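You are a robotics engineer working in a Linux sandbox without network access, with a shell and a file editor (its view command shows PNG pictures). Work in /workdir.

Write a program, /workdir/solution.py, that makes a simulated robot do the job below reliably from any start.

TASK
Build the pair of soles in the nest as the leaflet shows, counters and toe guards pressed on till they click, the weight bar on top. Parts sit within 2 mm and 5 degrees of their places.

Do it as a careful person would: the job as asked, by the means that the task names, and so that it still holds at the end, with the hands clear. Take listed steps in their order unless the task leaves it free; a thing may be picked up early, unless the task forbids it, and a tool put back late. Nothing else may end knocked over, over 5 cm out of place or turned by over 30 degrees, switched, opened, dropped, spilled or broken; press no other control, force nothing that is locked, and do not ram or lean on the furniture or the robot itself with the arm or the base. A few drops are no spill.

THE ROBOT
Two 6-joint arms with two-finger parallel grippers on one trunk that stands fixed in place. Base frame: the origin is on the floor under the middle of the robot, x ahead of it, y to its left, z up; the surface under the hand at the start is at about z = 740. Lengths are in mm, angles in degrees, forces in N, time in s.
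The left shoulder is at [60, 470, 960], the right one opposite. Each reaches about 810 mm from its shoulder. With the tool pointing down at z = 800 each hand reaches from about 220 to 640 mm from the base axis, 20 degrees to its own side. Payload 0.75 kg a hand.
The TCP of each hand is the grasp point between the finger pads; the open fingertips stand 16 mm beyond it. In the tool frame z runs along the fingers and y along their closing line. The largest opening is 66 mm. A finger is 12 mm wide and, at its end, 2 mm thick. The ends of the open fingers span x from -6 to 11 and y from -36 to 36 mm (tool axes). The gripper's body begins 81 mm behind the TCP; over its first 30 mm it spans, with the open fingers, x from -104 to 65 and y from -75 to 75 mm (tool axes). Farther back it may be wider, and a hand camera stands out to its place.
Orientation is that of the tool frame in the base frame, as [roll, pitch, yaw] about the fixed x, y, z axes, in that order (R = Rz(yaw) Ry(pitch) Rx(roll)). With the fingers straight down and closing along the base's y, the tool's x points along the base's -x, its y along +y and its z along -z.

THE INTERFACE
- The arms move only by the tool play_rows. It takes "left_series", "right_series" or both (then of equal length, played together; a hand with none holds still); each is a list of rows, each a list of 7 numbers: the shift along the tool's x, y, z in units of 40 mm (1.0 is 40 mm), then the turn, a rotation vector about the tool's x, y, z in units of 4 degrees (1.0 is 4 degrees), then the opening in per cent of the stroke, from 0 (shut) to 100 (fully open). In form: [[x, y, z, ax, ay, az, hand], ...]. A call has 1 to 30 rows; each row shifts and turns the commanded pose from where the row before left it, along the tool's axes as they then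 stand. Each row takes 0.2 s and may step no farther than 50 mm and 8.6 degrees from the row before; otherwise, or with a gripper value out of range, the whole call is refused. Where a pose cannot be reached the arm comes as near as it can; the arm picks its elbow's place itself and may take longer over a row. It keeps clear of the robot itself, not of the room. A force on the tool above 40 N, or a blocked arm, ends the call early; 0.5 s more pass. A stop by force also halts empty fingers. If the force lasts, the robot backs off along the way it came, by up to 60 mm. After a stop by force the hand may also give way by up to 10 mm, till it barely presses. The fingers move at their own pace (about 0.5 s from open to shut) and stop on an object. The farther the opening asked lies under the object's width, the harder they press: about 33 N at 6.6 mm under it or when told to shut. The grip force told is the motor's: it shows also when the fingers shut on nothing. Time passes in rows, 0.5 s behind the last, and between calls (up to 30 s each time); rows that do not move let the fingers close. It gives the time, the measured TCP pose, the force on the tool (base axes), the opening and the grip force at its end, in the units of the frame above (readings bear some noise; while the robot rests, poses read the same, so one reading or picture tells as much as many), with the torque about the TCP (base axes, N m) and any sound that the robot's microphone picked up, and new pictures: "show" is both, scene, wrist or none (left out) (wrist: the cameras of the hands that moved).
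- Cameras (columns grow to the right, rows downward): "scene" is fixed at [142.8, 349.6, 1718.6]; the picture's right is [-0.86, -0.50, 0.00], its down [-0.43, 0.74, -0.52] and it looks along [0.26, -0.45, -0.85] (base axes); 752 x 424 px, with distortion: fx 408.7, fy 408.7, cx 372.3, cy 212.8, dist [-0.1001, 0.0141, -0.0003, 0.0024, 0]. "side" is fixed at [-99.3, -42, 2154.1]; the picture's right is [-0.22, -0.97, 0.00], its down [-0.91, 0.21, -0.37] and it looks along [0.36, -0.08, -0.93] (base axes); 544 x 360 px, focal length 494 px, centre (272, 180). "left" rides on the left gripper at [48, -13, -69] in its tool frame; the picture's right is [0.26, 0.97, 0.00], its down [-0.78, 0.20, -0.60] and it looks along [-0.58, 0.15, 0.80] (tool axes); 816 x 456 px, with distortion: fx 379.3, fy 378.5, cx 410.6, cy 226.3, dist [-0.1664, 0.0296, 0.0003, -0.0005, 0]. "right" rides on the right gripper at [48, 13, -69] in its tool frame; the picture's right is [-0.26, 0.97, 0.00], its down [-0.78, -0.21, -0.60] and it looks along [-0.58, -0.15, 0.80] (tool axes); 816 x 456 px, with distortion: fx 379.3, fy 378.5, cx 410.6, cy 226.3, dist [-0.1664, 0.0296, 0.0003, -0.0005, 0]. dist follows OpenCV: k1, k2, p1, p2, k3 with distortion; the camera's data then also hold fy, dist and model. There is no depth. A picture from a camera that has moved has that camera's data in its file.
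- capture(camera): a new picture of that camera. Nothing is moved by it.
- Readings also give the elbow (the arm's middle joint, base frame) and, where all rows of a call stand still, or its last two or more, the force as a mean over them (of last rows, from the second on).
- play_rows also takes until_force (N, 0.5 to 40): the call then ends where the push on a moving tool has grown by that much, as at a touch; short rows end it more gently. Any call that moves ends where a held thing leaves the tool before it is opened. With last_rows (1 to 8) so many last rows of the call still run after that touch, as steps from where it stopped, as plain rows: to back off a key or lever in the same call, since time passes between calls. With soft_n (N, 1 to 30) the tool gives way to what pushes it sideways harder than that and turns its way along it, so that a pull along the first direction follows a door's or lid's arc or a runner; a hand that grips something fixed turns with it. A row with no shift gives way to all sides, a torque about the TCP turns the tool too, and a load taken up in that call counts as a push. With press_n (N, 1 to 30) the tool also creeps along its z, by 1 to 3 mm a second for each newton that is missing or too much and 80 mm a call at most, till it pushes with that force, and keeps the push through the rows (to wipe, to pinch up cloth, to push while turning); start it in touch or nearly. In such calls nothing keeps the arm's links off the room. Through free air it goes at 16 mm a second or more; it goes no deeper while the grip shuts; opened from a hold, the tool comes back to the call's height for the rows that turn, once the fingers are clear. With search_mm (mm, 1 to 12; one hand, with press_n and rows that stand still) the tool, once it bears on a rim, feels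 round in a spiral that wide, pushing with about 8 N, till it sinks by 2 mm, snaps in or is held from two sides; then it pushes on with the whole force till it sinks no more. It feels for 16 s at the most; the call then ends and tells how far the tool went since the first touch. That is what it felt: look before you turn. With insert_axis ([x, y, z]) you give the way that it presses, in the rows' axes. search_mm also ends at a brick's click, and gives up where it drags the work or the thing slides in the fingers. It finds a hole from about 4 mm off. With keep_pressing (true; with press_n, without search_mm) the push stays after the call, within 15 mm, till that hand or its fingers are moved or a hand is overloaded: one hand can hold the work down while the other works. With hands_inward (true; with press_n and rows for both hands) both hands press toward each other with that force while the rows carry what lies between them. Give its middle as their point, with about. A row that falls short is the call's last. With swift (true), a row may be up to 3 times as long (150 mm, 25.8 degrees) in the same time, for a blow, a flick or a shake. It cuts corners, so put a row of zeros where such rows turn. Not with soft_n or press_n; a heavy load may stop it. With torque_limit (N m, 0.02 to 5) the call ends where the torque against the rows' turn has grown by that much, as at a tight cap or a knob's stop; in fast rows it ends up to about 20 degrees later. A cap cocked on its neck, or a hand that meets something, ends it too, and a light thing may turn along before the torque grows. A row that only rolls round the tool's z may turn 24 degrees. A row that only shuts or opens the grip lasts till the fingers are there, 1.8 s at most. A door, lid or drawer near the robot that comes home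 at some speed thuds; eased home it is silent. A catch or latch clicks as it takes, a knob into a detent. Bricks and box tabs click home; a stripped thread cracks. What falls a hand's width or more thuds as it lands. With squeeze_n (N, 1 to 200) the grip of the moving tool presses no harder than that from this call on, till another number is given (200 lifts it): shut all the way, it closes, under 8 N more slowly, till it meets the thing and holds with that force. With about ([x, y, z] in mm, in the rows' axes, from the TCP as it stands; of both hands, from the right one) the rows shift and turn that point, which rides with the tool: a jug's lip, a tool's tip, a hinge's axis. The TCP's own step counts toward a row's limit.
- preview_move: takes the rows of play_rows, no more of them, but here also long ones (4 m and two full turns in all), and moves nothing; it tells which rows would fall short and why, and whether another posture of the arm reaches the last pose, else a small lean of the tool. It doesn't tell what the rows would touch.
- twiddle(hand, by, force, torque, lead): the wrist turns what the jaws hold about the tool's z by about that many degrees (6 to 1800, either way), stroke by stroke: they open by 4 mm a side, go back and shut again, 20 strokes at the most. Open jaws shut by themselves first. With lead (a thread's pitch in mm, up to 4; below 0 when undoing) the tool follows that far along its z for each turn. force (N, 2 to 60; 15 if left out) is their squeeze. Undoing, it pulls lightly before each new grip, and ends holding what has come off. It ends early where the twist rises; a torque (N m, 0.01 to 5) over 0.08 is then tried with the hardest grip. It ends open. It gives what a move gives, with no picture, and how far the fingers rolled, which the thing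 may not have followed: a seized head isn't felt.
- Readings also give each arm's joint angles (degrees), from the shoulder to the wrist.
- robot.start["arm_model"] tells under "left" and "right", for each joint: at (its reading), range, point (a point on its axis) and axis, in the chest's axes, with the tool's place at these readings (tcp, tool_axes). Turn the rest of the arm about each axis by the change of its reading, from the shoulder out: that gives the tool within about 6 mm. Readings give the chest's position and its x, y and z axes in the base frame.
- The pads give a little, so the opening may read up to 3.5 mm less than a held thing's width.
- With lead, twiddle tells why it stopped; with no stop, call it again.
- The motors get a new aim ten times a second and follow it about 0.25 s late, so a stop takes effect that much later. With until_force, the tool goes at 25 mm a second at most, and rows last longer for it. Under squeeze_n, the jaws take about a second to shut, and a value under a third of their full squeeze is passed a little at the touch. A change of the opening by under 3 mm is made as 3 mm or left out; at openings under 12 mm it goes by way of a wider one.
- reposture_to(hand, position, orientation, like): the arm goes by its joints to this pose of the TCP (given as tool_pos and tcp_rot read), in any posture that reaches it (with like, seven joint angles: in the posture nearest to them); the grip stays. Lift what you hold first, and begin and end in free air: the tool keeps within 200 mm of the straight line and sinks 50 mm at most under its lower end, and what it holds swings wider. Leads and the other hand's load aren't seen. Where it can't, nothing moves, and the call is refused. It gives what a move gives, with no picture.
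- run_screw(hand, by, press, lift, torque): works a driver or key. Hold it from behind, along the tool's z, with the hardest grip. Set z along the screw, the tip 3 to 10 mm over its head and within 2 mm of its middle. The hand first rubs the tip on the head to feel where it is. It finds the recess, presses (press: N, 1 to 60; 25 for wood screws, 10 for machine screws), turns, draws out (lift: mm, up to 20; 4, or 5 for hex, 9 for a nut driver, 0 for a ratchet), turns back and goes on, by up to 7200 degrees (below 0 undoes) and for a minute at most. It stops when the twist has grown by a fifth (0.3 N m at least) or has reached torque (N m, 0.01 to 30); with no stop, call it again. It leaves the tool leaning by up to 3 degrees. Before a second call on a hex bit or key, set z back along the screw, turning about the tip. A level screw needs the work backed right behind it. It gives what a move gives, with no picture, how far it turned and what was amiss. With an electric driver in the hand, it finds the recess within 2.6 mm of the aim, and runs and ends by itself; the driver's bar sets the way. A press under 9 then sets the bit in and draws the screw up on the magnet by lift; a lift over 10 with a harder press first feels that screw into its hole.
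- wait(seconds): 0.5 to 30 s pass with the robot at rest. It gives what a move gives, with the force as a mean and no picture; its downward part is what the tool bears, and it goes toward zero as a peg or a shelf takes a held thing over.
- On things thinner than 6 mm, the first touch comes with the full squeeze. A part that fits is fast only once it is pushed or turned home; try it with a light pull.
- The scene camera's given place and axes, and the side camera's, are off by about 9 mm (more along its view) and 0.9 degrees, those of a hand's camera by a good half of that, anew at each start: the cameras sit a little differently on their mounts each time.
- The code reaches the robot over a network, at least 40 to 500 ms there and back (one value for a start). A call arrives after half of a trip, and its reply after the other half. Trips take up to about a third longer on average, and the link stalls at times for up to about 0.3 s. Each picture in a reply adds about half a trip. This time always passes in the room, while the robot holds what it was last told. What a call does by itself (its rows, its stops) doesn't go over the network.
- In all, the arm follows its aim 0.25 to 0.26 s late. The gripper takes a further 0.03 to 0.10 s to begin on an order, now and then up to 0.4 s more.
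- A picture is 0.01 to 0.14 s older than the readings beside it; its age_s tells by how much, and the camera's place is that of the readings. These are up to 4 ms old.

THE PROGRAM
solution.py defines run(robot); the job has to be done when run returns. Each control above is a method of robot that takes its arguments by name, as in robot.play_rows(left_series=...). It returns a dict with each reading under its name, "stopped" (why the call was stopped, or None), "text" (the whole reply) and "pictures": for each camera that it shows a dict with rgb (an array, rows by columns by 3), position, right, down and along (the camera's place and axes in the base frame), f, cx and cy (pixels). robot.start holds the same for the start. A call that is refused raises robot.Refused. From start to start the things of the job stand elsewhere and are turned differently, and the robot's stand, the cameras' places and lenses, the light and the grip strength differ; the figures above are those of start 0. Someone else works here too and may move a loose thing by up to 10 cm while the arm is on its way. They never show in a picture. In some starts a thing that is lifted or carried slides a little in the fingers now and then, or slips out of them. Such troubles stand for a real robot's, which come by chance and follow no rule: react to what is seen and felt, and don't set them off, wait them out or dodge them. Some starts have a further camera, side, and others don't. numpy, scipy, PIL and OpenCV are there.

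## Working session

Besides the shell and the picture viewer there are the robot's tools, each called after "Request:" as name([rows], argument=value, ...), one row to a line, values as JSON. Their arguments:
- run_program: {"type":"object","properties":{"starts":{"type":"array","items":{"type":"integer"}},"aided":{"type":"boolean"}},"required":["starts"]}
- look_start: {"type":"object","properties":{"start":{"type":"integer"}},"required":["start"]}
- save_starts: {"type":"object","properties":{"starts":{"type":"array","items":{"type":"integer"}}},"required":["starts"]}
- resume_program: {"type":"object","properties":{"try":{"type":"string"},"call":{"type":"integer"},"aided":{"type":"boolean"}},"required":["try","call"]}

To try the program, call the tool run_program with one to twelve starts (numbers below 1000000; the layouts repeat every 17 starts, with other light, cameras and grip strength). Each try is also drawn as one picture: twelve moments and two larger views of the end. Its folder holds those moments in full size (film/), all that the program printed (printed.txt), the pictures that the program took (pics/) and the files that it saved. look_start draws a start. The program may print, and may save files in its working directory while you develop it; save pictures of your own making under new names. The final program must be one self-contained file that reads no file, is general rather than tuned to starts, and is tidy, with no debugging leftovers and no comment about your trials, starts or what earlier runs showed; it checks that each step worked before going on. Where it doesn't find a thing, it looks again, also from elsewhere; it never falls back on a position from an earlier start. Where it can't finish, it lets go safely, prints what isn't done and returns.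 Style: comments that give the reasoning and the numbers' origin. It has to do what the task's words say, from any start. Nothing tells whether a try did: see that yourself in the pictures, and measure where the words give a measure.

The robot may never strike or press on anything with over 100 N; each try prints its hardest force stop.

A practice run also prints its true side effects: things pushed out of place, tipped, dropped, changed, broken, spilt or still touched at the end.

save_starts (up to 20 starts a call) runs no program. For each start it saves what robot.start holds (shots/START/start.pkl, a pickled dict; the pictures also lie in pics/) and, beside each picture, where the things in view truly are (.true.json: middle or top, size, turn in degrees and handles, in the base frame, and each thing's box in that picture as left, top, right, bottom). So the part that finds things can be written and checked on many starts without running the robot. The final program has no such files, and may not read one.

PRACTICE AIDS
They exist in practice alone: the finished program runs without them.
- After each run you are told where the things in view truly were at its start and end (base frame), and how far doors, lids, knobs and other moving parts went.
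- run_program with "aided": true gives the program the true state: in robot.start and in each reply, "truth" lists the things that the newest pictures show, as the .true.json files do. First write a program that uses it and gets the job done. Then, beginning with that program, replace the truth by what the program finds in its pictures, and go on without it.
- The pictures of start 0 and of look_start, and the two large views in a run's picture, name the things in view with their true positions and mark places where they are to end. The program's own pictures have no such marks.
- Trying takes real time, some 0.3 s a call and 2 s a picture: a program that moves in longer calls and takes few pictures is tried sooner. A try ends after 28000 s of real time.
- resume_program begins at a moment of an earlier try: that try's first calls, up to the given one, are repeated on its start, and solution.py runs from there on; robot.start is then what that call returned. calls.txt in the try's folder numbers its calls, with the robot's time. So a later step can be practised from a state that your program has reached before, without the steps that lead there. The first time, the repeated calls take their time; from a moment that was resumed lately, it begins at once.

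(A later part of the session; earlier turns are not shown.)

```bash
cd /workdir; cat src/c_picture.py src/g_find.py src/h_room.py
```

```text
# ---------------------------------------------------------------- pictures

# Lens and nominal mount of the hand cameras, from the robot's data sheet.
LENS = np.array([[379.3, 0, 410.6], [0, 378.5, 226.3], [0, 0, 1]])
DISTORTION = np.array([-0.1664, 0.0296, 0.0003, -0.0005])
COLUMNS, ROWS = 816, 456

# Colours as (log red/green, log blue/green), with the grey table at zero.
CHROMA = {'tan': (0.41, -0.65), 'teal': (-0.5, -0.04), 'blue': (-0.21, 0.55),
          'orange': (0.70, -0.98), 'red': (1.14, -0.07), 'yellow': (0.21, -1.33)}
FINGER = 255  # the fingers' label in a drawing


def nominal_mount(side):
    y = SIDES[side]
    axes = np.array([[0.256 * y, -0.7758, -0.5766], [0.9667, 0.2053 * y, 0.1528 * y],
                     [0, -0.5966, 0.8025]])
    return frame(rotation(cv2.Rodrigues(axes)[0]), (47.8, -12.7 * y, -69.0))


def project(points):
    """Camera coordinates to pixels. Points far outside the view are held at its border."""
    depth = np.maximum(points[..., 2], 5)
    x, y = np.clip(points[..., 0] / depth, -2, 2), np.clip(points[..., 1] / depth, -1.3, 1.3)
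    k1, k2, p1, p2 = DISTORTION
    r2 = x * x + y * y
    gain = 1 + k1 * r2 + k2 * r2 * r2
    u = x * gain + 2 * p1 * x * y + p2 * (r2 + 2 * x * x)
    v = y * gain + 2 * p2 * x * y + p1 * (r2 + 2 * y * y)
    return np.stack([u, v], -1) * np.diag(LENS)[:2] + LENS[:2, 2]


def onto_level(camera, pixels, z):
    """Where the rays of these pixels meet the level z."""
    plain = cv2.undistortPointsIter(np.array(pixels, float).reshape(-1, 1, 2), LENS, DISTORTION,
                                    None, None, (3, 30, 1e-7)).reshape(-1, 2)
    rays = lift(plain, 1) @ camera[:3, :3].T
    return camera[:3, 3] + rays * ((z - camera[2, 3]) / np.minimum(rays[:, 2:], -0.02))


def in_view(pixels, margin=4):
    return ((pixels > margin) & (pixels < [COLUMNS - margin, ROWS - margin])).all(-1)


def at_pixels(image, pixels):
    index = np.clip(np.rint(pixels).astype(int), 0, [COLUMNS - 1, ROWS - 1])
    return image[index[..., 1], index[..., 0]]


def chroma_of(rgb):
    log = np.log(rgb + 6)  # the offset quiets the noise of dark pixels
    return log[..., ::2] - log[..., 1:2]


def likeness(rgb, look):
    """From 0 to 1, how near the colours are to a coloured look."""
    return np.clip(1.5 - 1.6 * norm(chroma_of(rgb) - CHROMA[look]) / norm(CHROMA[look]), 0, 1)


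def colour_of(look):
    red, blue = np.exp(CHROMA.get(look, (0, 0)))
    return np.array([red, 1, blue]) / norm([red, 1, blue])


def finger_corners(opening, back):
    """Corners (finger, corner, back, xyz) of the tapered fingers, back mm behind their tips."""
    back = np.asarray(back, float)
    inner, outer = opening / 2 - 0.1 + 0.1 * back, opening / 2 + 2.15 + 0.43 * back
    far, near = -1.2 - 0.362 * back, 8.6 + 0.203 * back
    return np.array([[np.c_[x, s * y, 16 - back] for x, y in
                      ((far, inner), (near, inner), (near, outer), (far, outer))] for s in (-1, 1)])


def profiles(image, pixels, normals, reach):
    """The image across each edge point, at half pixels."""
    steps = np.arange(-2 * reach, 2 * reach + 1) / 2
    grid = (pixels[:, None] + normals[:, None] * steps[:, None]).astype('f4')
    return steps, cv2.remap(image, grid[..., 0], grid[..., 1], cv2.INTER_LINEAR,
                            borderMode=cv2.BORDER_REPLICATE)


def best_steps(steps, rgb, weights, gate):
    """The place and strength of the likeliest edge in each profile, near ones preferred.

    An edge is a fall of the colours weighted by weights; gate says how likely it is the right one.
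    """
    steps, falls = steps[6:-6], (rgb[:, 5:-7] - rgb[:, 7:-5]) * weights
    slope, row, top = np.maximum(falls.sum(2), 0), np.arange(len(rgb)), len(steps) - 2
    k = (np.sqrt(slope) * gate * np.exp(-0.4 * (steps / steps[-1]) ** 2)).argmax(1).clip(1, top)
    for _ in range(3):
        k = np.clip(k + (slope[row, k + 1] > slope[row, k]) - (slope[row, k - 1] > slope[row, k]),
                    1, top)
    a, b, c = slope[row, k - 1], slope[row, k], slope[row, k + 1]
    peak = np.clip((a - c) / np.minimum(a - 2 * b + c, -1e-9), -1, 1) / 4
    # The lens blurs light, not grey values, so the bright side bleeds over by up to a pixel.
    ratio = np.log((rgb[row, k + 11] + 6) / (rgb[row, k + 1] + 6)).clip(-1.6, 1.6)
    bleed = 0.55 * np.average(ratio, 1, abs(falls[row, k]) + 1e-6)
    return steps[k] + peak + bleed, b * gate[row, k] * (b >= np.maximum(a, c))


def edge_weights(look, behind):
    """Weights of red, green and blue whose sum falls from a look to the one behind it."""
    if look in CHROMA:
        # Measured square to the background's colour, shadows on the background vanish.
        back = colour_of(behind if behind != look else 'table')
        own = colour_of(look) - back * (back @ colour_of(look))
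        return 2 * own / norm(own)
    if look == 'black' and behind in CHROMA:
        return -edge_weights(behind, 'table')
    return np.full(3, 0.57 if look == 'white' else -0.57)


def edge_cues(rgb, shape, backgrounds):
    """The weights and the gate that pick out a shape's edges in profiles that run outward."""
    look = shape.look
    table = {behind: edge_weights(look, behind) for behind in set(backgrounds)}
    weights = np.array([table[behind] for behind in backgrounds])[:, None]
    if look in CHROMA:
        alike = likeness(rgb, look)  # beyond a rim may lie the thing's own, darker side
        return weights, np.clip(2 * (alike[:, :-12] - alike[:, 12:] * (not shape.by_rims)) - 0.4, 0, 1)
    if look == 'steel':  # it may be brighter or darker than what is behind it
        weights = weights * np.sign((rgb[:, 7:-5] - rgb[:, 5:-7]).sum(2, keepdims=True))
    gate = np.clip(2 - norm(chroma_of(rgb[:, :-12])) / 0.2, 0, 1)
    if look == 'black':  # its edge is the first rise, though a recess's rim beyond may be stronger
        grey = rgb[:, :-12, 1] + 6
        risen = np.maximum.accumulate(grey / np.minimum.accumulate(grey, 1), 1)
        gate *= np.clip((1.35 - risen) / 0.15, 0, 1)
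    return weights, gate


class Edges:
    """Points of a shape paired with the picture's edges."""

    def __init__(self, points, pixels, normals, expected, reach):
        self.points, self.pixels, self.normals, self.expected = points, pixels, normals, expected
        self.scale = max(reach / 4, 0.7)  # misses beyond this many pixels count less and less

    def misses(self, seen):
        """Pixels by which the model, at this pose in the camera's frame, lies off the edges."""
        return ((project(apply(seen, self.points)) - self.pixels) * self.normals).sum(1)

    def hits(self, seen):
        """The number of points found where the model has them, to a pixel or a third of a mm."""
        close = np.maximum(1, LENS[0, 0] / 3 / norm(apply(seen, self.points)))
        miss = self.misses(seen)
        rim = np.clip(np.median(np.r_[miss, 0]), -0.6, 0.6)  # from the camera's own blur
        return int((abs(miss - rim) < close).sum())

    def evidence(self, seen):
        """Normal equations for a twist of the thing."""
        miss, scale = self.misses(seen), self.scale
        slope = np.stack([(self.misses(seen @ shift(*step)) - miss) * 100
                          for step in np.eye(3) / 100], 1)
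        # Blur and shadow make a thing look a little larger or smaller. That unknown rim of about
        # 0.4 px is solved for and dropped, lest it be taken for a change of distance.
        rows = np.c_[slope, np.cross(self.points, slope), np.ones(len(miss))]
        # Neighbouring points err alike, so many of them tell little more than a few dozen.
        weight = 1 / (1 + (miss / scale) ** 2) / (0.25 * scale ** 2 * (1 + len(miss) / 40))
        full, pull = rows.T @ (rows * weight[:, None]), rows.T @ (miss * weight)
        link = full[:6, 6] / (full[6, 6] + 1 / 0.4 ** 2)
        return full[:6, :6] - np.outer(link, full[6, :6]), pull[:6] - link * pull[6]


def white_balance(images):
    """The gains that turn the commonest colour, the table's, to grey."""
    pixels = np.vstack([rgb[::4, ::4].reshape(-1, 3) for rgb in images]).astype('f4')
    pixels = pixels[(pixels.min(1) > 50) & (pixels.max(1) < 240)]
    chroma = np.log(pixels[:, ::2] / pixels[:, 1:2])
    common = np.median(chroma, 0)
    for radius in (0.2, 0.1, 0.05, 0.05):
        common = np.median(chroma[norm(chroma - common) < radius], 0)
    return np.exp([-common[0], 0, -common[1]]).astype('f4')


def find_mount(side, opening, images):
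    """The camera's place on the hand, from the outline of the open fingers.

    In the median of several pictures the room blurs away and the fingers stay sharp.
    """
    image = cv2.GaussianBlur(np.median(images, 0).astype('f4'), (0, 0), 0.7)
    lines, outward = [], []
    for sign, finger in zip((-1, 1), finger_corners(opening, np.linspace(0, 36, 19))):
        lines += [finger[0, 1:], finger[2, 1:], np.linspace(*finger[:2, 0], 10)[1:-1]]
        outward += [(-1, 0, 0)] * 18 + [(1, sign, 0)] * 18 + [(0, 0, 1)] * 8
    points, along = np.vstack(lines), np.vstack([np.gradient(line, axis=0) for line in lines])

    def outline(seen):
        pixels = project(apply(seen, points))
        normals = (project(apply(seen, points + along / 100)) - pixels)[:, ::-1] * [1, -1]
        out = project(apply(seen, points + np.divide(outward, 100))) - pixels
        return pixels, normals * (np.sign((normals * out).sum(1)) / norm(normals))[:, None]

    nominal = inverse(nominal_mount(side))
    grid = np.mgrid[-12:13, -12:13, -26:27:2].reshape(3, -1).T  # some 4 times the mounts' scatter
    pixels, normals = project(apply(nominal, points) + grid[:, None]), outline(nominal)[1]
    log = np.log(image.mean(2) + 10)
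    contrast = at_pixels(log, pixels + 5 * normals) - at_pixels(log, pixels - 5 * normals)
    seen = shift(*grid[contrast.clip(-0.5, 0.8).sum(1).argmax()]) @ nominal
    prior = np.diag(spread(8, 0.35) ** -2)
    for reach in (12, 8, 5, 3, 3):
        pixels, normals = outline(seen)
        place, strength = best_steps(*profiles(image, pixels, normals, reach + 3), -0.57,
                                     np.ones((len(points), 4 * reach + 1)))
        found = (strength > 6) & in_view(pixels)
        edges = Edges(points[found], (pixels + normals * place[:, None])[found], normals[found],
                      len(points), reach)
        for _ in range(3):
            weight, pull = edges.evidence(seen)
            pull = pull + prior @ to_twist(inverse(nominal) @ seen)
            seen = seen @ from_twist(-np.linalg.solve(weight + prior, pull))
    return inverse(seen)


class Picture:
    """A hand camera's picture with the arm's readings at that moment."""

    def __init__(self, arm, rgb, joints, opening):
        self.side, self.mount, self.joints, self.opening = arm.side, arm.mount, joints, opening
        self.wobble, self.found, self.ignored = np.zeros(6), {}, set()
        self.fingers = np.zeros((ROWS, COLUMNS), 'u1')
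        for corners in finger_corners(self.opening, np.arange(0, 66, 4)):
            pixels = project(apply(inverse(self.mount), corners)).astype('i4')
            for k in range(pixels.shape[1] - 1):
                cv2.fillConvexPoly(self.fingers, cv2.convexHull(pixels[:, k:k + 2].reshape(-1, 2)),
                                   FINGER)
        self.fingers = cv2.dilate(self.fingers, np.ones((5, 5)))
        self.blind = self.fingers.copy()  # where it is no use searching for parts
        self.image = cv2.GaussianBlur((rgb * arm.balance).astype('f4'), (0, 0), 0.7)

    def table_grey(self):
        pixels = self.image[::8, ::8][self.fingers[::8, ::8] == 0]
        return np.percentile(np.r_[pixels[norm(chroma_of(pixels)) < 0.08, 1], 140], 65)

    def draw(self, camera, scene):
        """Labels of the scene's (thing, pose) pairs: twice their number from 1, plus 1 on top faces.

        The camera looks down, so painting the slices from low to high hides what is behind.
        """
        cuts = []
        for number, (thing, pose) in enumerate(scene, 1):
            seen = inverse(camera) @ pose
            pixels = project(apply(seen, thing.shape.cloud))
            if not in_view(pixels, -10).any() or seen[2, 3] < -thing.shape.radius:
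                continue
            pixels, first = np.rint(pixels * 8).astype('i4'), 0
            for z, contours, top in thing.shape.slices:
                ends = first + np.cumsum([0] + [len(c) for c in contours])
                cuts.append((pose[2, 3] + z, 2 * number + int(top),
                             [pixels[a:b] for a, b in zip(ends, ends[1:])]))
                first = ends[-1]
        labels = np.zeros((ROWS, COLUMNS), 'u1')
        for _, label, polygons in sorted(cuts, key=lambda cut: cut[0]):
            cv2.fillPoly(labels, polygons, label, shift=3)
        return labels | self.fingers

    def edges(self, camera, scene, labels, index, reach):
        """Looks for one thing's visible edges within reach pixels of where the scene has them."""
        shape, seen, number = scene[index][0].shape, inverse(camera) @ scene[index][1], index + 1
        points = apply(seen, shape.edge)
        pixels = project(points)
        along = project(points + shape.along @ seen[:3, :3].T / 100) - pixels
        normals = along[..., ::-1] * [1, -1] / (norm(along)[..., None] + 1e-12)
        sides = [at_pixels(labels, pixels + normals * step) for step in (-1.9, 1.9)]
        own = [(s == 2 * number + 1) if shape.by_rims else (s // 2 == number) for s in sides]
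        normals *= (own[0] * 1 - own[1])[..., None]
        beyond = np.einsum('nkc,nkjc->nkj', normals, pixels[:, None] - pixels[:, :, None]).max(2)
        inside, outside = (at_pixels(labels, pixels + normals * step) for step in (-3.5, 3.5))
        # Far or grazing views of an edge, and edges next to a finger, are left out.
        keep = ((own[0] != own[1]) & (beyond < 0.05) & in_view(pixels) & (norm(points) < 520)
                & (-points @ camera[2, :3] > 0.42 * norm(points))
                & (inside != FINGER) & (outside != FINGER))
        looks = np.array(['table'] + [thing.shape.look for thing, _ in scene] + [''] * FINGER)
        if shape.look == 'black':  # its top is the plate's grey; only its sides stand out there
            keep &= (looks[outside // 2] != 'plate') | (shape.edge[..., 2] == 0)
        keep &= keep.cumsum(1) <= 1 + (shape.edge.shape[1] > 2)
        if not keep.any():
            return Edges(np.zeros((0, 3)), np.zeros((0, 2)), np.zeros((0, 2)), 0, reach)
        pixels, normals = pixels[keep], normals[keep]
        steps, rgb = profiles(self.image, pixels, normals, reach + 3)
        place, strength = best_steps(steps, rgb, *edge_cues(rgb, shape, looks[outside[keep] // 2]))
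        pixels = pixels + normals * place[:, None]
        found = (strength > 4) & (at_pixels(self.fingers, pixels) == 0)
        return Edges(shape.edge[keep][found], pixels[found], normals[found], len(found), reach)


# ---------------------------------------------------------------- finding things

def relief(cue, valid, soft, blur=2.5):
    """From -1 to 1, how the cue stands out from its near surroundings."""
    around = cv2.GaussianBlur(cue * valid, (0, 0), blur) / (cv2.GaussianBlur(valid, (0, 0), blur) + 1e-6)
    return np.tanh((cue - around) / soft) * valid


def shank_coloured(rgb, picture):
    """A shank is 0.4 times as bright as the table, and more where it glints; cloth is far darker."""
    grey = rgb[..., 1] / picture.table_grey()
    return (grey > 0.2) & (grey < 0.72) & (norm(chroma_of(rgb)) < 0.17)


def from_above(image, picture, camera, cells, level):
    """An image's values at these cells of a level, and where the picture shows them well."""
    points = apply(inverse(camera), lift(cells.reshape(-1, 2), level)).reshape(len(cells), -1, 3)
    pixels = project(points).astype('f4')
    valid = (in_view(pixels) & (at_pixels(picture.blind, pixels) == 0)
             & (norm(points) < 2.1 * (camera[2, 3] - level)))
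    return cv2.remap(image, pixels[..., 0], pixels[..., 1], cv2.INTER_LINEAR), valid.astype('f4')


def outline_peaks(cue, cells, thing, contours, level, count, fitting=None):
    """(score, pose) where a thing's outline correlates best with a cue seen from above."""
    step = cells[0, 1, 0] - cells[0, 0, 0]
    half = int(thing.shape.radius / step) + 7
    best, best_yaw = np.zeros_like(cue), np.zeros_like(cue)
    for yaw in np.arange(0, period_of(thing.kind), 2 * step / thing.shape.radius):
        mask = np.zeros((8 * half + 4,) * 2, 'u1')
        polygons = [np.rint((c @ about_z(-yaw)[:2, :2] / step + half) * 4 + 1.5).astype('i4')
                    for c in contours]
        if thing.shape.look == 'steel':
            cv2.polylines(mask, polygons, True, 255, 7)
        else:
            cv2.fillPoly(mask, polygons, 255)
        mask = cv2.resize(mask, None, fx=0.25, fy=0.25, interpolation=cv2.INTER_AREA).astype('f4')
        template = mask - cv2.GaussianBlur(mask, (0, 0), 2.5)
        score = cv2.filter2D(cue, -1, template / abs(template).sum(), borderType=cv2.BORDER_CONSTANT)
        if fitting is not None:
            score *= cv2.filter2D(fitting, -1, mask / mask.sum()) > 0.6
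        best_yaw[score > best] = yaw
        best = np.maximum(best, score)
    peaks = np.argwhere((best == cv2.dilate(best, np.ones((7, 7)))) & (best > 0.1))
    return [(best[peak], flat(*cells[peak], level, best_yaw[peak]))
            for peak in sorted(map(tuple, peaks), key=lambda peak: -best[peak])[:count]]


def candidates(picture, camera, thing, level):
    """Poses on a level at which one picture may show the thing."""
    shape, look = thing.shape, thing.shape.look
    step = np.clip(shape.radius / 20, 1.2, 3)
    z, contours, _ = shape.slices[len(shape.slices) // 3] if look == 'blue' else next(
        cut for cut in shape.slices if cut[2])
    cells = np.mgrid[:720:step, :720:step].transpose(2, 1, 0) + camera[:2, 3] + 200 * camera[:2, 2] - 360
    rgb, valid = from_above(picture.image, picture, camera, cells, level + z)
    grey, wanted = np.log(rgb.mean(2) + 10), valid > 0
    if look in CHROMA:
        alike = likeness(rgb, look).astype('f4')
        cue, wanted = relief(alike, valid, 0.15), valid * alike > 0.6
    elif look == 'steel':  # it mirrors the light or the dark, so only its edges are sure
        cue = relief(np.minimum(np.hypot(*np.gradient(grey)), 0.06), cv2.erode(valid, None), 0.02)
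    else:
        cue = relief((grey if look == 'white' else -grey) - 0.6 * norm(chroma_of(rgb)), valid, 0.08)
    if wanted.sum() < 30:
        return []
    near = tuple(slice(max(0, k.min() - 20), k.max() + 20) for k in wanted.nonzero())
    return [pose for score, pose in outline_peaks(cue[near], cells[near], thing, contours, level, 5)
            if score > 0.15]


def shank_candidates(views, thing, levels, known):
    """Poses at which the pictures, laid over each other on one of the levels, may show a shank.

    On the nest's plate only its sides stand out, and too faintly for any one picture.
    """
    cells = np.mgrid[-760:760:1.4, 180:780:1.4][::-1].transpose(1, 2, 0)  # the arms' reach
    sums = np.zeros((len(levels), *cells.shape[:2], 3), 'f4')
    for picture, camera in views:
        # The outlines of known things and of black cloth would drown a faint shank.
        labels = picture.draw(camera, [(other, other.pose) for other in known])
        black = (picture.image[..., 1] < 0.2 * picture.table_grey()).astype('u1')
        labels[cv2.morphologyEx(black, cv2.MORPH_OPEN, np.ones((9, 9))) > 0] = 1
        valid = (cv2.morphologyEx(labels, cv2.MORPH_GRADIENT, np.ones((5, 5))) == 0).astype('f4')
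        dark = -np.log(picture.image.mean(2) + 10) - 0.6 * norm(chroma_of(picture.image))
        for label in np.unique(labels):
            dark[labels == label] -= np.median(dark[labels == label])
        layers = np.dstack([relief(dark, valid, 0.08, 4), valid,
                            valid * shank_coloured(picture.image, picture)])
        near = tuple(slice(k.min(), k.max()) for k in (norm(cells - camera[:2, 3]) < 450).nonzero())
        for total, level in zip(sums, levels):
            values, shown = from_above(layers, picture, camera, cells[near], level)
            weight = (250 / norm(cells[near] - camera[:2, 3]).clip(250)) ** 2
            total[near] += values * (shown * weight)[..., None]
    on_plate = abs(at_cells(heights(known), cells) - PLATE) < 1  # searched apart, for it is so faint
    return [pose for (cue, weight, fitting), level in zip(np.moveaxis(sums, 3, 1), levels)
            for place, count in [(1, 60)] + [(on_plate, 12)] * bool(abs(level - PLATE) < 1)
            for _, pose in outline_peaks(cue / (weight + 0.3), cells, thing, thing.shape.slices[0][1],
                                         level, count, place * (fitting + 0.01) / (weight + 0.01))]


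class Sighting:
    """A thing fitted from a first guess to (picture, camera) pairs, among the things already known."""

    def __init__(self, views, thing, guess, deviation, known):
        self.pose, self.edges, self.hits, self.worth = guess, {}, 0, 0.0
        near = [(other, other.pose) for other in known if other is not thing and norm(
            other.pose[:2, 3] - guess[:2, 3]) < other.shape.radius + thing.shape.radius + 20]
        prior, size = np.diag((deviation * thing.freedom) ** -2), len(thing.shape.edge)
        for share in (1, 0.8, 0.6, 0.4, 0, 0):
            scene = [(thing, self.pose)] + near
            labels = [picture.draw(camera, scene) for picture, camera in views]
            for (picture, camera), drawn in zip(views, labels):
                reach = share * min(16, thing.shape.radius * 160 / norm((camera - guess)[:3, 3]))
                self.edges[picture] = picture.edges(camera, scene, drawn, 0, max(3, round(reach)))
            if sum(len(edges.points) for edges in self.edges.values()) < 0.2 * size * len(views):
                return
            for _ in range(2):
                weight, pull = map(sum, zip(*(self.edges[picture].evidence(inverse(camera) @ self.pose)
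                                              for picture, camera in views)))
                pull = pull + prior @ to_twist(inverse(guess) @ self.pose)
                self.pose = self.pose @ from_twist(-np.linalg.solve(weight + prior, pull))
        self.hits = sum(self.edges[picture].hits(inverse(camera) @ self.pose) for picture, camera in views)
        expected = sum(edges.expected for edges in self.edges.values())
        share = self.hits / max(expected, 0.6 * size * len(views))
        self.worth = share ** 4
        if thing.kind == 'shank':  # any two parallel edges make up two thirds of its outline
            self.worth = (len(views) - 0.5) * np.clip((share - 0.67) / 0.23, 0, 1)
            # It lies on nothing steeper, lengthwise and across, or higher than this.
            self.worth *= (abs(self.pose[2, :2]) < (0.5, 0.3)).all() and -5 < self.pose[2, 3] - TABLE < 40
        if thing.kind in RECESS:
            self.worth *= np.median([self.face_fits(thing, picture, drawn == 3)
                                     for (picture, _), drawn in zip(views, labels)])

    @staticmethod
    def face_fits(thing, picture, top):
        """Nuts and prints can have a small part's outline, but not its even face."""
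        face = picture.image[cv2.erode(top.astype('u1'), None) > 0]
        if not len(face) or (thing.kind == 'shank' and not shank_coloured(np.median(face, 0), picture)):
            return 0.0
        dark, bright = np.percentile(face.max(1), [15, 85])
        return np.clip((0.3 - np.log((bright + 10) / (dark + 10))) / 0.12, 0, 1)


def views_of(point, views, count=6):
    """The nearest of the views that show a point."""
    shown = []
    for picture, camera in views:
        seen = apply(inverse(camera), point)
        if in_view(project(seen), 20) and not at_pixels(picture.blind, project(seen)) and norm(seen) < 450:
            shown.append((norm(seen), (picture, camera)))
    return [view for _, view in sorted(shown, key=lambda pair: pair[0])[:count]]


def sightings(views, thing, above, known):
    """Groups of sightings that agree on a place, each with its best one first."""
    if thing.kind == 'shank':  # it may lie on or against anything
        guesses = shank_candidates(views, thing, above + np.array([TABLE + 1, TABLE + 6, PLATE]), known)
        found = [Sighting(shown, thing, guess, spread((3, 3, 4), 15), known)
                 for guess in guesses if (shown := views_of(guess[:3, 3], views))]
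    else:
        level = TABLE + above + {'nest': 8, 'insole': 10}.get(thing.kind, 0)
        # The nest comes before the arms' errors, of up to 6 degrees, are known.
        deviation = spread(8, 4) if thing.kind == 'nest' else spread(
            (5, 5, 3 + above / 3), (1.5 + above / 3,) * 2 + (10,))
        found = [Sighting([view], thing, guess, deviation, known)
                 for view in views for guess in candidates(*view, thing, level)]
    groups, period = [], period_of(thing.kind)
    for sighting in sorted(found, key=lambda s: -s.worth):
        if sighting.worth < 0.04:
            break
        group = next((g for g in groups if norm(g[0].pose[:2, 3] - sighting.pose[:2, 3])
                      < 12 + thing.shape.radius / 5), None)
        if group is None:
            groups.append([sighting])
        elif (abs(wrap(yaw_of(group[0].pose) - yaw_of(sighting.pose), period)) < 0.3
              and not any(other.edges.keys() & sighting.edges.keys() for other in group)):
            group.append(sighting)
    return groups

# ---------------------------------------------------------------- free space

CELL = 2.0
CELLS = np.mgrid[100:900:CELL, -800:800:CELL].transpose(1, 2, 0)


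def at_cells(grid, points):
    index = np.rint((points[..., :2] - CELLS[0, 0]) / CELL).astype(int)
    index = np.clip(index, 0, np.subtract(grid.shape, 1))
    return grid[index[..., 0], index[..., 1]]


def heights(things):
    """The height of these things over each cell of the table."""
    grid = np.full(CELLS.shape[:2], TABLE, 'f4')
    cuts = []
    for thing in things:
        for z, contours, _ in [(0, [thing.shape.outline[:, :2]], False), *thing.shape.slices]:
            contours = [apply(thing.pose, lift(c, z)) for c in contours]
            cuts.append((contours[0][:, 2].mean(), contours))
    for z, contours in sorted(cuts, key=lambda cut: cut[0]):
        polygons = [np.rint((c[:, 1::-1] - CELLS[0, 0, ::-1]) / CELL * 8).astype('i4')
                    for c in contours]
        cv2.fillPoly(grid, polygons, float(z), shift=3)
    return grid


def grown(grid, margin):
    size = 2 * round(margin / CELL) + 1
    return cv2.dilate(grid, cv2.getStructuringElement(cv2.MORPH_ELLIPSE, (size, size)))


def finger_points(opening):
    corners = finger_corners(opening, [0, 3, 6, 10, 15, 20, 27, 35, 45, 60, 80])
    corners[..., 0] -= 2.3 * (corners[..., 0] < 0)  # the pads reach past the visible far edge
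    return np.vstack([(corners + share * (np.roll(corners, 1, 1) - corners)).reshape(-1, 3)
                      for share in (0, 0.33, 0.67)])


def footprint(thing, pose):
    """Points all over the underside of a thing at a pose."""
    outline = thing.shape.outline
    shares = [1] if thing.kind in WALLS else np.linspace(0.05, 1, 8)
    return apply(pose, np.vstack([outline * share for share in shares]))


def gap(points, others):
    """The distance of each point from the nearest other one, seen from above."""
    return cKDTree(others[:, :2]).query(points[:, :2])[0]


class Leaflet:
    """The board behind the nest: A3 in a frame, leaning back by 31 degrees from its lower edge."""

    HALF, HEIGHT, LEAN = 215.0, 262.0, 0.6

    def __init__(self, pictures, cameras, nest_pose):
        # Its paper is warmer in colour than the table; the edges are where that contrast is best.
        warmth = [np.clip(chroma_of(picture.image) @ [1, -1], 0, 0.2) for picture in pictures]

        def contrast(pose, points, inward):
            total = 0
            for picture, camera, image in zip(pictures, cameras, warmth):
                pair = project(apply(inverse(camera) @ pose, [points + inward, points - inward]))
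                seen = (in_view(pair) & (at_pixels(picture.fingers, pair) == 0)).all(0)
                total += [1, -1] @ at_pixels(image, pair) @ seen
            return total

        foot = np.linspace((0, -150, 0), (0, 150, 0), 30)
        ahead = nest_pose @ shift(z=TABLE - POCKET_FLOOR)
        self.pose = max((ahead @ flat(x, 0, 0, yaw * DEG) for x in range(180, 380, 3)
                         for yaw in range(-12, 13, 2)), key=lambda p: contrast(p, foot, [6, 0, 0]))
        side = np.outer(np.linspace(5, 150, 20), [self.LEAN, 0, 1])
        out = np.repeat([(0, 1, 0), (0, -1, 0)], 20, 0)
        self.pose = max((self.pose @ shift(y=y) for y in range(-120, 121, 3)), key=lambda p: contrast(
            p, np.vstack([side, side]) + self.HALF * out, -5 * out))

    def blot_out(self, picture, camera):
        """Keeps the search off the printed parts, which begin 20 mm up the board."""
        corners = [(self.LEAN * z, self.HALF * y, z) for y, z in (
            (1, 20), (-1, 20), (-1, self.HEIGHT), (1, self.HEIGHT), (1, 20))]
        border = np.vstack([np.linspace(a, b, 20) for a, b in zip(corners, corners[1:])])
        border = apply(inverse(camera) @ self.pose, border)
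        if border[:, 2].max() > 50:
            cv2.fillPoly(picture.blind, [project(border[border[:, 2] > 50]).astype('i4')], 255)

    def touches(self, points, margin):
        x, y, z = apply(inverse(self.pose), points).T
        return bool(((abs(y) < self.HALF + margin) & (z < self.HEIGHT + margin)
                     & (x > self.LEAN * z - margin) & (x < self.LEAN * self.HEIGHT + 40)).any())
```

```bash
cd /workdir; cat tmp/ck.py tmp/dev.py tmp/logger.py tmp/x3.py tmp/x4.py; ls runs/029_start19 runs/029_start19/o runs/029_start19/film runs/029_start19/ck
```

```text
exec(open('/workdir/tmp/dev.py').read());_ov=overlay;exec(open('/workdir/tmp/logger.py').read())
def load(f): return upgrade(_U(open(f,'rb')).load())
def pic_of(run,B,n,side=None):
    S,L=pickle.load(open(run+'/log.pkl','rb'));fs=[f for f in sorted(glob.glob(run+'/pics/*.png'),key=lambda f:(int(os.path.basename(f).split('_')[0]),f)) if '/000_' not in f]
    ks=[(m,c) for m,(_,_,r) in enumerate(L,1) for c in sorted(r.get('pictures') or {})];fs=fs[len(fs)-len(ks):]
    (m,side),f=next(x for x in zip(ks,fs) if x[0][0]==n);a=B.arms[side]
    r=next(r for _,_,r in L[n-1::-1] if side+'_width' in r);a.read(dict(r,pictures={}))
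    return Picture(a,cv2.imread(f)[...,::-1],a.joints,a.opening)
import sys,pickle,time,json,glob,types
for _f in sorted(glob.glob('/workdir/src/[a-'+globals().get('UPTO','z')+']_*.py')): exec(compile(open(_f).read(),_f,'exec'))
sys.path.insert(0,'/workdir/tmp');from tr import truth
from scipy.spatial.transform import Rotation as Rot
np.set_printoptions(precision=2,suppress=True,linewidth=200)
_,FX,_=pickle.load(open('/workdir/tmp/fing2.pkl','rb'))
def mont(ims,cols,fn='/workdir/tmp/a.png',sc=1):
    ims=[cv2.resize(np.clip(i,0,255).astype('u1'),None,fx=sc,fy=sc,interpolation=cv2.INTER_AREA if sc<1 else cv2.INTER_CUBIC) for i in ims]
    while len(ims)%cols: ims.append(ims[0]*0)
    cv2.imwrite(fn,np.vstack([np.hstack(ims[i:i+cols]) for i in range(0,len(ims),cols)])[...,::-1])
def overlay(W,pic,sc=1,text='',crop=None):
    im=cv2.resize((np.sqrt(np.clip(pic.image,0,255)/255)*255).astype('u1'),None,fx=sc,fy=sc,interpolation=cv2.INTER_CUBIC);cam=W.camera(pic);scene=[(t,cam@W.seen(pic,t)) for t in W.things];lab=pic.draw(cam,scene)
    big=cv2.resize(lab//2,None,fx=sc,fy=sc,interpolation=cv2.INTER_NEAREST)
    for k,t in enumerate(W.things):
        e=pic.edges(cam,scene,lab,k,3);seen=W.seen(pic,t)
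        for u,m in zip(project(apply(seen,e.points)),e.misses(seen)): cv2.circle(im,tuple(np.rint((u+.5)*sc-.5).astype(int)),1,(0,255,0) if abs(m)<1 else (255,0,0),-1)
        if len(e.points)<.5*e.expected or not e.expected:
            cs,_=cv2.findContours((big==k+1).astype('u1'),cv2.RETR_LIST,cv2.CHAIN_APPROX_NONE);cv2.drawContours(im,cs,-1,(255,0,255),1)
    if crop: im=im[crop[0]*sc:crop[1]*sc,crop[2]*sc:crop[3]*sc].copy()
    cv2.putText(im,text,(5,20),0,.6,(255,255,0),2)
    return im
NS=types.SimpleNamespace

import sys,pickle,time,os,traceback,glob,types,io,json
np.set_printoptions(precision=2,suppress=True,linewidth=250)
cv2.setNumThreads(1)
G={}
class Logged:
    def __init__(s,robot):
        s.r=robot;s.start=robot.start;s.Refused=robot.Refused;s.log=[];s.n=0;s.t=robot.start['time_s']
    def __getattr__(s,name):
        if name.startswith('__') or name=='r': raise AttributeError(name)
        def f(**kw):
            d=getattr(s.r,name)(**kw);s.n+=1;s.t=d.get('time_s',s.t)
            s.log.append((name,kw,{k:(v if k!='pictures' else {c:s.n for c in v}) for k,v in d.items()}))
            for l in d.get('text','').split('\n'):
                if 'sound' in l.lower() or 'heard' in l.lower(): print('   ##',l)
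            if d.get('stopped'): print('   ## stopped',d['stopped'])
            return d
        return f
def overlay(W,pic,sc=1,text='',crop=None):
    im=cv2.resize((np.sqrt(np.clip(pic.image,0,255)/255)*255).astype('u1'),None,fx=sc,fy=sc,interpolation=cv2.INTER_CUBIC);cam=W.camera(pic);scene=[(t,cam@W.seen(pic,t)) for t in W.things];lab=pic.draw(cam,scene)
    big=cv2.resize(lab//2,None,fx=sc,fy=sc,interpolation=cv2.INTER_NEAREST)
    for k,t in enumerate(W.things):
        e=pic.edges(cam,scene,lab,k,3);seen=W.seen(pic,t)
        for u,m in zip(project(apply(seen,e.points)),e.misses(seen)): cv2.circle(im,tuple(np.rint((u+.5)*sc-.5).astype(int)),1,(0,255,0) if abs(m)<1 else (255,0,0),-1)
        if len(e.points)<.5*e.expected or not e.expected:
            cs,_=cv2.findContours((big==k+1).astype('u1'),cv2.RETR_LIST,cv2.CHAIN_APPROX_NONE);cv2.drawContours(im,cs,-1,(255,0,255),1)
    cv2.putText(im,text,(5,20),0,.6,(255,255,0),2)
    return im
def note(*a,picture=None):
    R=G['R'];print('%4d %5.0f'%(R.n,R.t),*[round(float(x),2) if isinstance(x,(float,np.floating)) else x for x in a])
    if picture is not None:
        os.makedirs('o',exist_ok=True);cv2.imwrite('o/%04d.jpg'%R.n,overlay(G['job'].map,picture,1,'%d %s'%(R.n,a[0]))[...,::-1],[1,93])
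class _P(pickle.Pickler):
    def persistent_id(s,o):
        if isinstance(o,Logged): return ('robot',)
        if isinstance(o,type) and globals().get(o.__name__) is o: return ('class',o.__name__)
        if isinstance(o,Shape): return next((('shape',k) for k,v in SHAPES.items() if v is o),None)
        if isinstance(o,dict) and 'rgb' in o: return ('none',)
class _U(pickle.Unpickler):
    def persistent_load(s,p):
        return {'robot':lambda:G.get('R'),'class':lambda:globals()[p[1]],'shape':lambda:SHAPES[p[1]],'none':lambda:None}[p[0]]()
def checkpoint(job):
    R=G['R'];os.makedirs('ck',exist_ok=True)
    with open('ck/%04d_%.1f.pkl'%(R.n,R.t),'wb') as f: _P(f).dump(job)
def upgrade(job):
    for a in job.arms.values(): a.__dict__.setdefault('barred',[]);a.__dict__.setdefault('wind',np.zeros(6))
    for t in job.parts+[job.nest]: t.__dict__.setdefault('tried',[]);t.__dict__.setdefault('clicked',False);t.__dict__.setdefault('tamped',False)
    for a in job.arms.values(): a.force=np.array(a.reply.get(a.side+'_force',[0,0,0]))
    return job
def restore(R):
    if R.start['time_s']==0: return None
    st=os.getcwd().split('_start')[1].split('_')[0]
    fs=sorted(glob.glob('/workdir/runs/*_start%s*/ck/*_%.1f.pkl'%(st,R.start['time_s'])))
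    print('restoring',fs,os.getcwd())
    R.n=int(os.path.basename(fs[-1]).split('_')[0]);job=_U(open(fs[-1],'rb')).load()
    for a in job.arms.values(): a.reply=dict(a.reply,pictures={})
    upgrade(job)
    return job
def run(robot):
    R=G['R']=Logged(robot);sys.stdout=open('out.txt','w',buffering=1);t0=time.process_time()
    try: main(R)
    except Exception: traceback.print_exc(file=sys.stdout);sys.stdout=sys.__stdout__;print(traceback.format_exc()[-600:])
    finally:
        print('cpu',time.process_time()-t0,'sim',R.t)
        pickle.dump(({k:v for k,v in robot.start.items() if k!='pictures'},R.log),open('log.pkl','wb'));sys.stdout=sys.__stdout__
def main(robot):
    job=G['job']=restore(robot)
    if job is None:
        job=G['job']=Job(robot);job.survey()
        for t in job.parts: note(t.name,t.pose[:3,3] if t in job.map.things else 'MISSING')
    try: trouble=job.build()
    except (Setback,robot.Refused) as e: trouble=str(e)
    job.withdraw(robot.Refused);note('END',trouble,job.undone());print('END',trouble,job.undone(),'sim %.0f'%robot.t,file=sys.__stdout__)
def main(robot):
    job=G['job']=restore(robot);st=int(os.getcwd().split('_start')[1].split('_')[0])
    todo=[s for s in ORDER if s not in job.built][:{20:2}.get(st,1)]
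    for s in todo: print(s,job.fill(*s),file=sys.__stdout__)
runs/029_start19:
calls.txt
ck
film
film.png
log.pkl
o
out.txt
pics
printed.txt
solution.py

runs/029_start19/ck:
0463_1075.5.pkl
0557_1204.2.pkl
0593_1260.0.pkl

runs/029_start19/film:
00_1071s.png
01_1071s.png
02_1128s.png
03_1128s.png
04_1128s.png
05_1188s.png
06_1188s.png
07_1250s.png
08_1250s.png
09_1250s.png
10_1267s.png
11_1267s.png

runs/029_start19/o:
0464.jpg
0465.jpg
0471.jpg
0476.jpg
0478.jpg
0490.jpg
0496.jpg
0499.jpg
0512.jpg
0515.jpg
0518.jpg
0521.jpg
0524.jpg
0537.jpg
0541.jpg
0543.jpg
0546.jpg
0563.jpg
0564.jpg
0568.jpg
0572.jpg
0576.jpg
0581.jpg
0595.jpg
```

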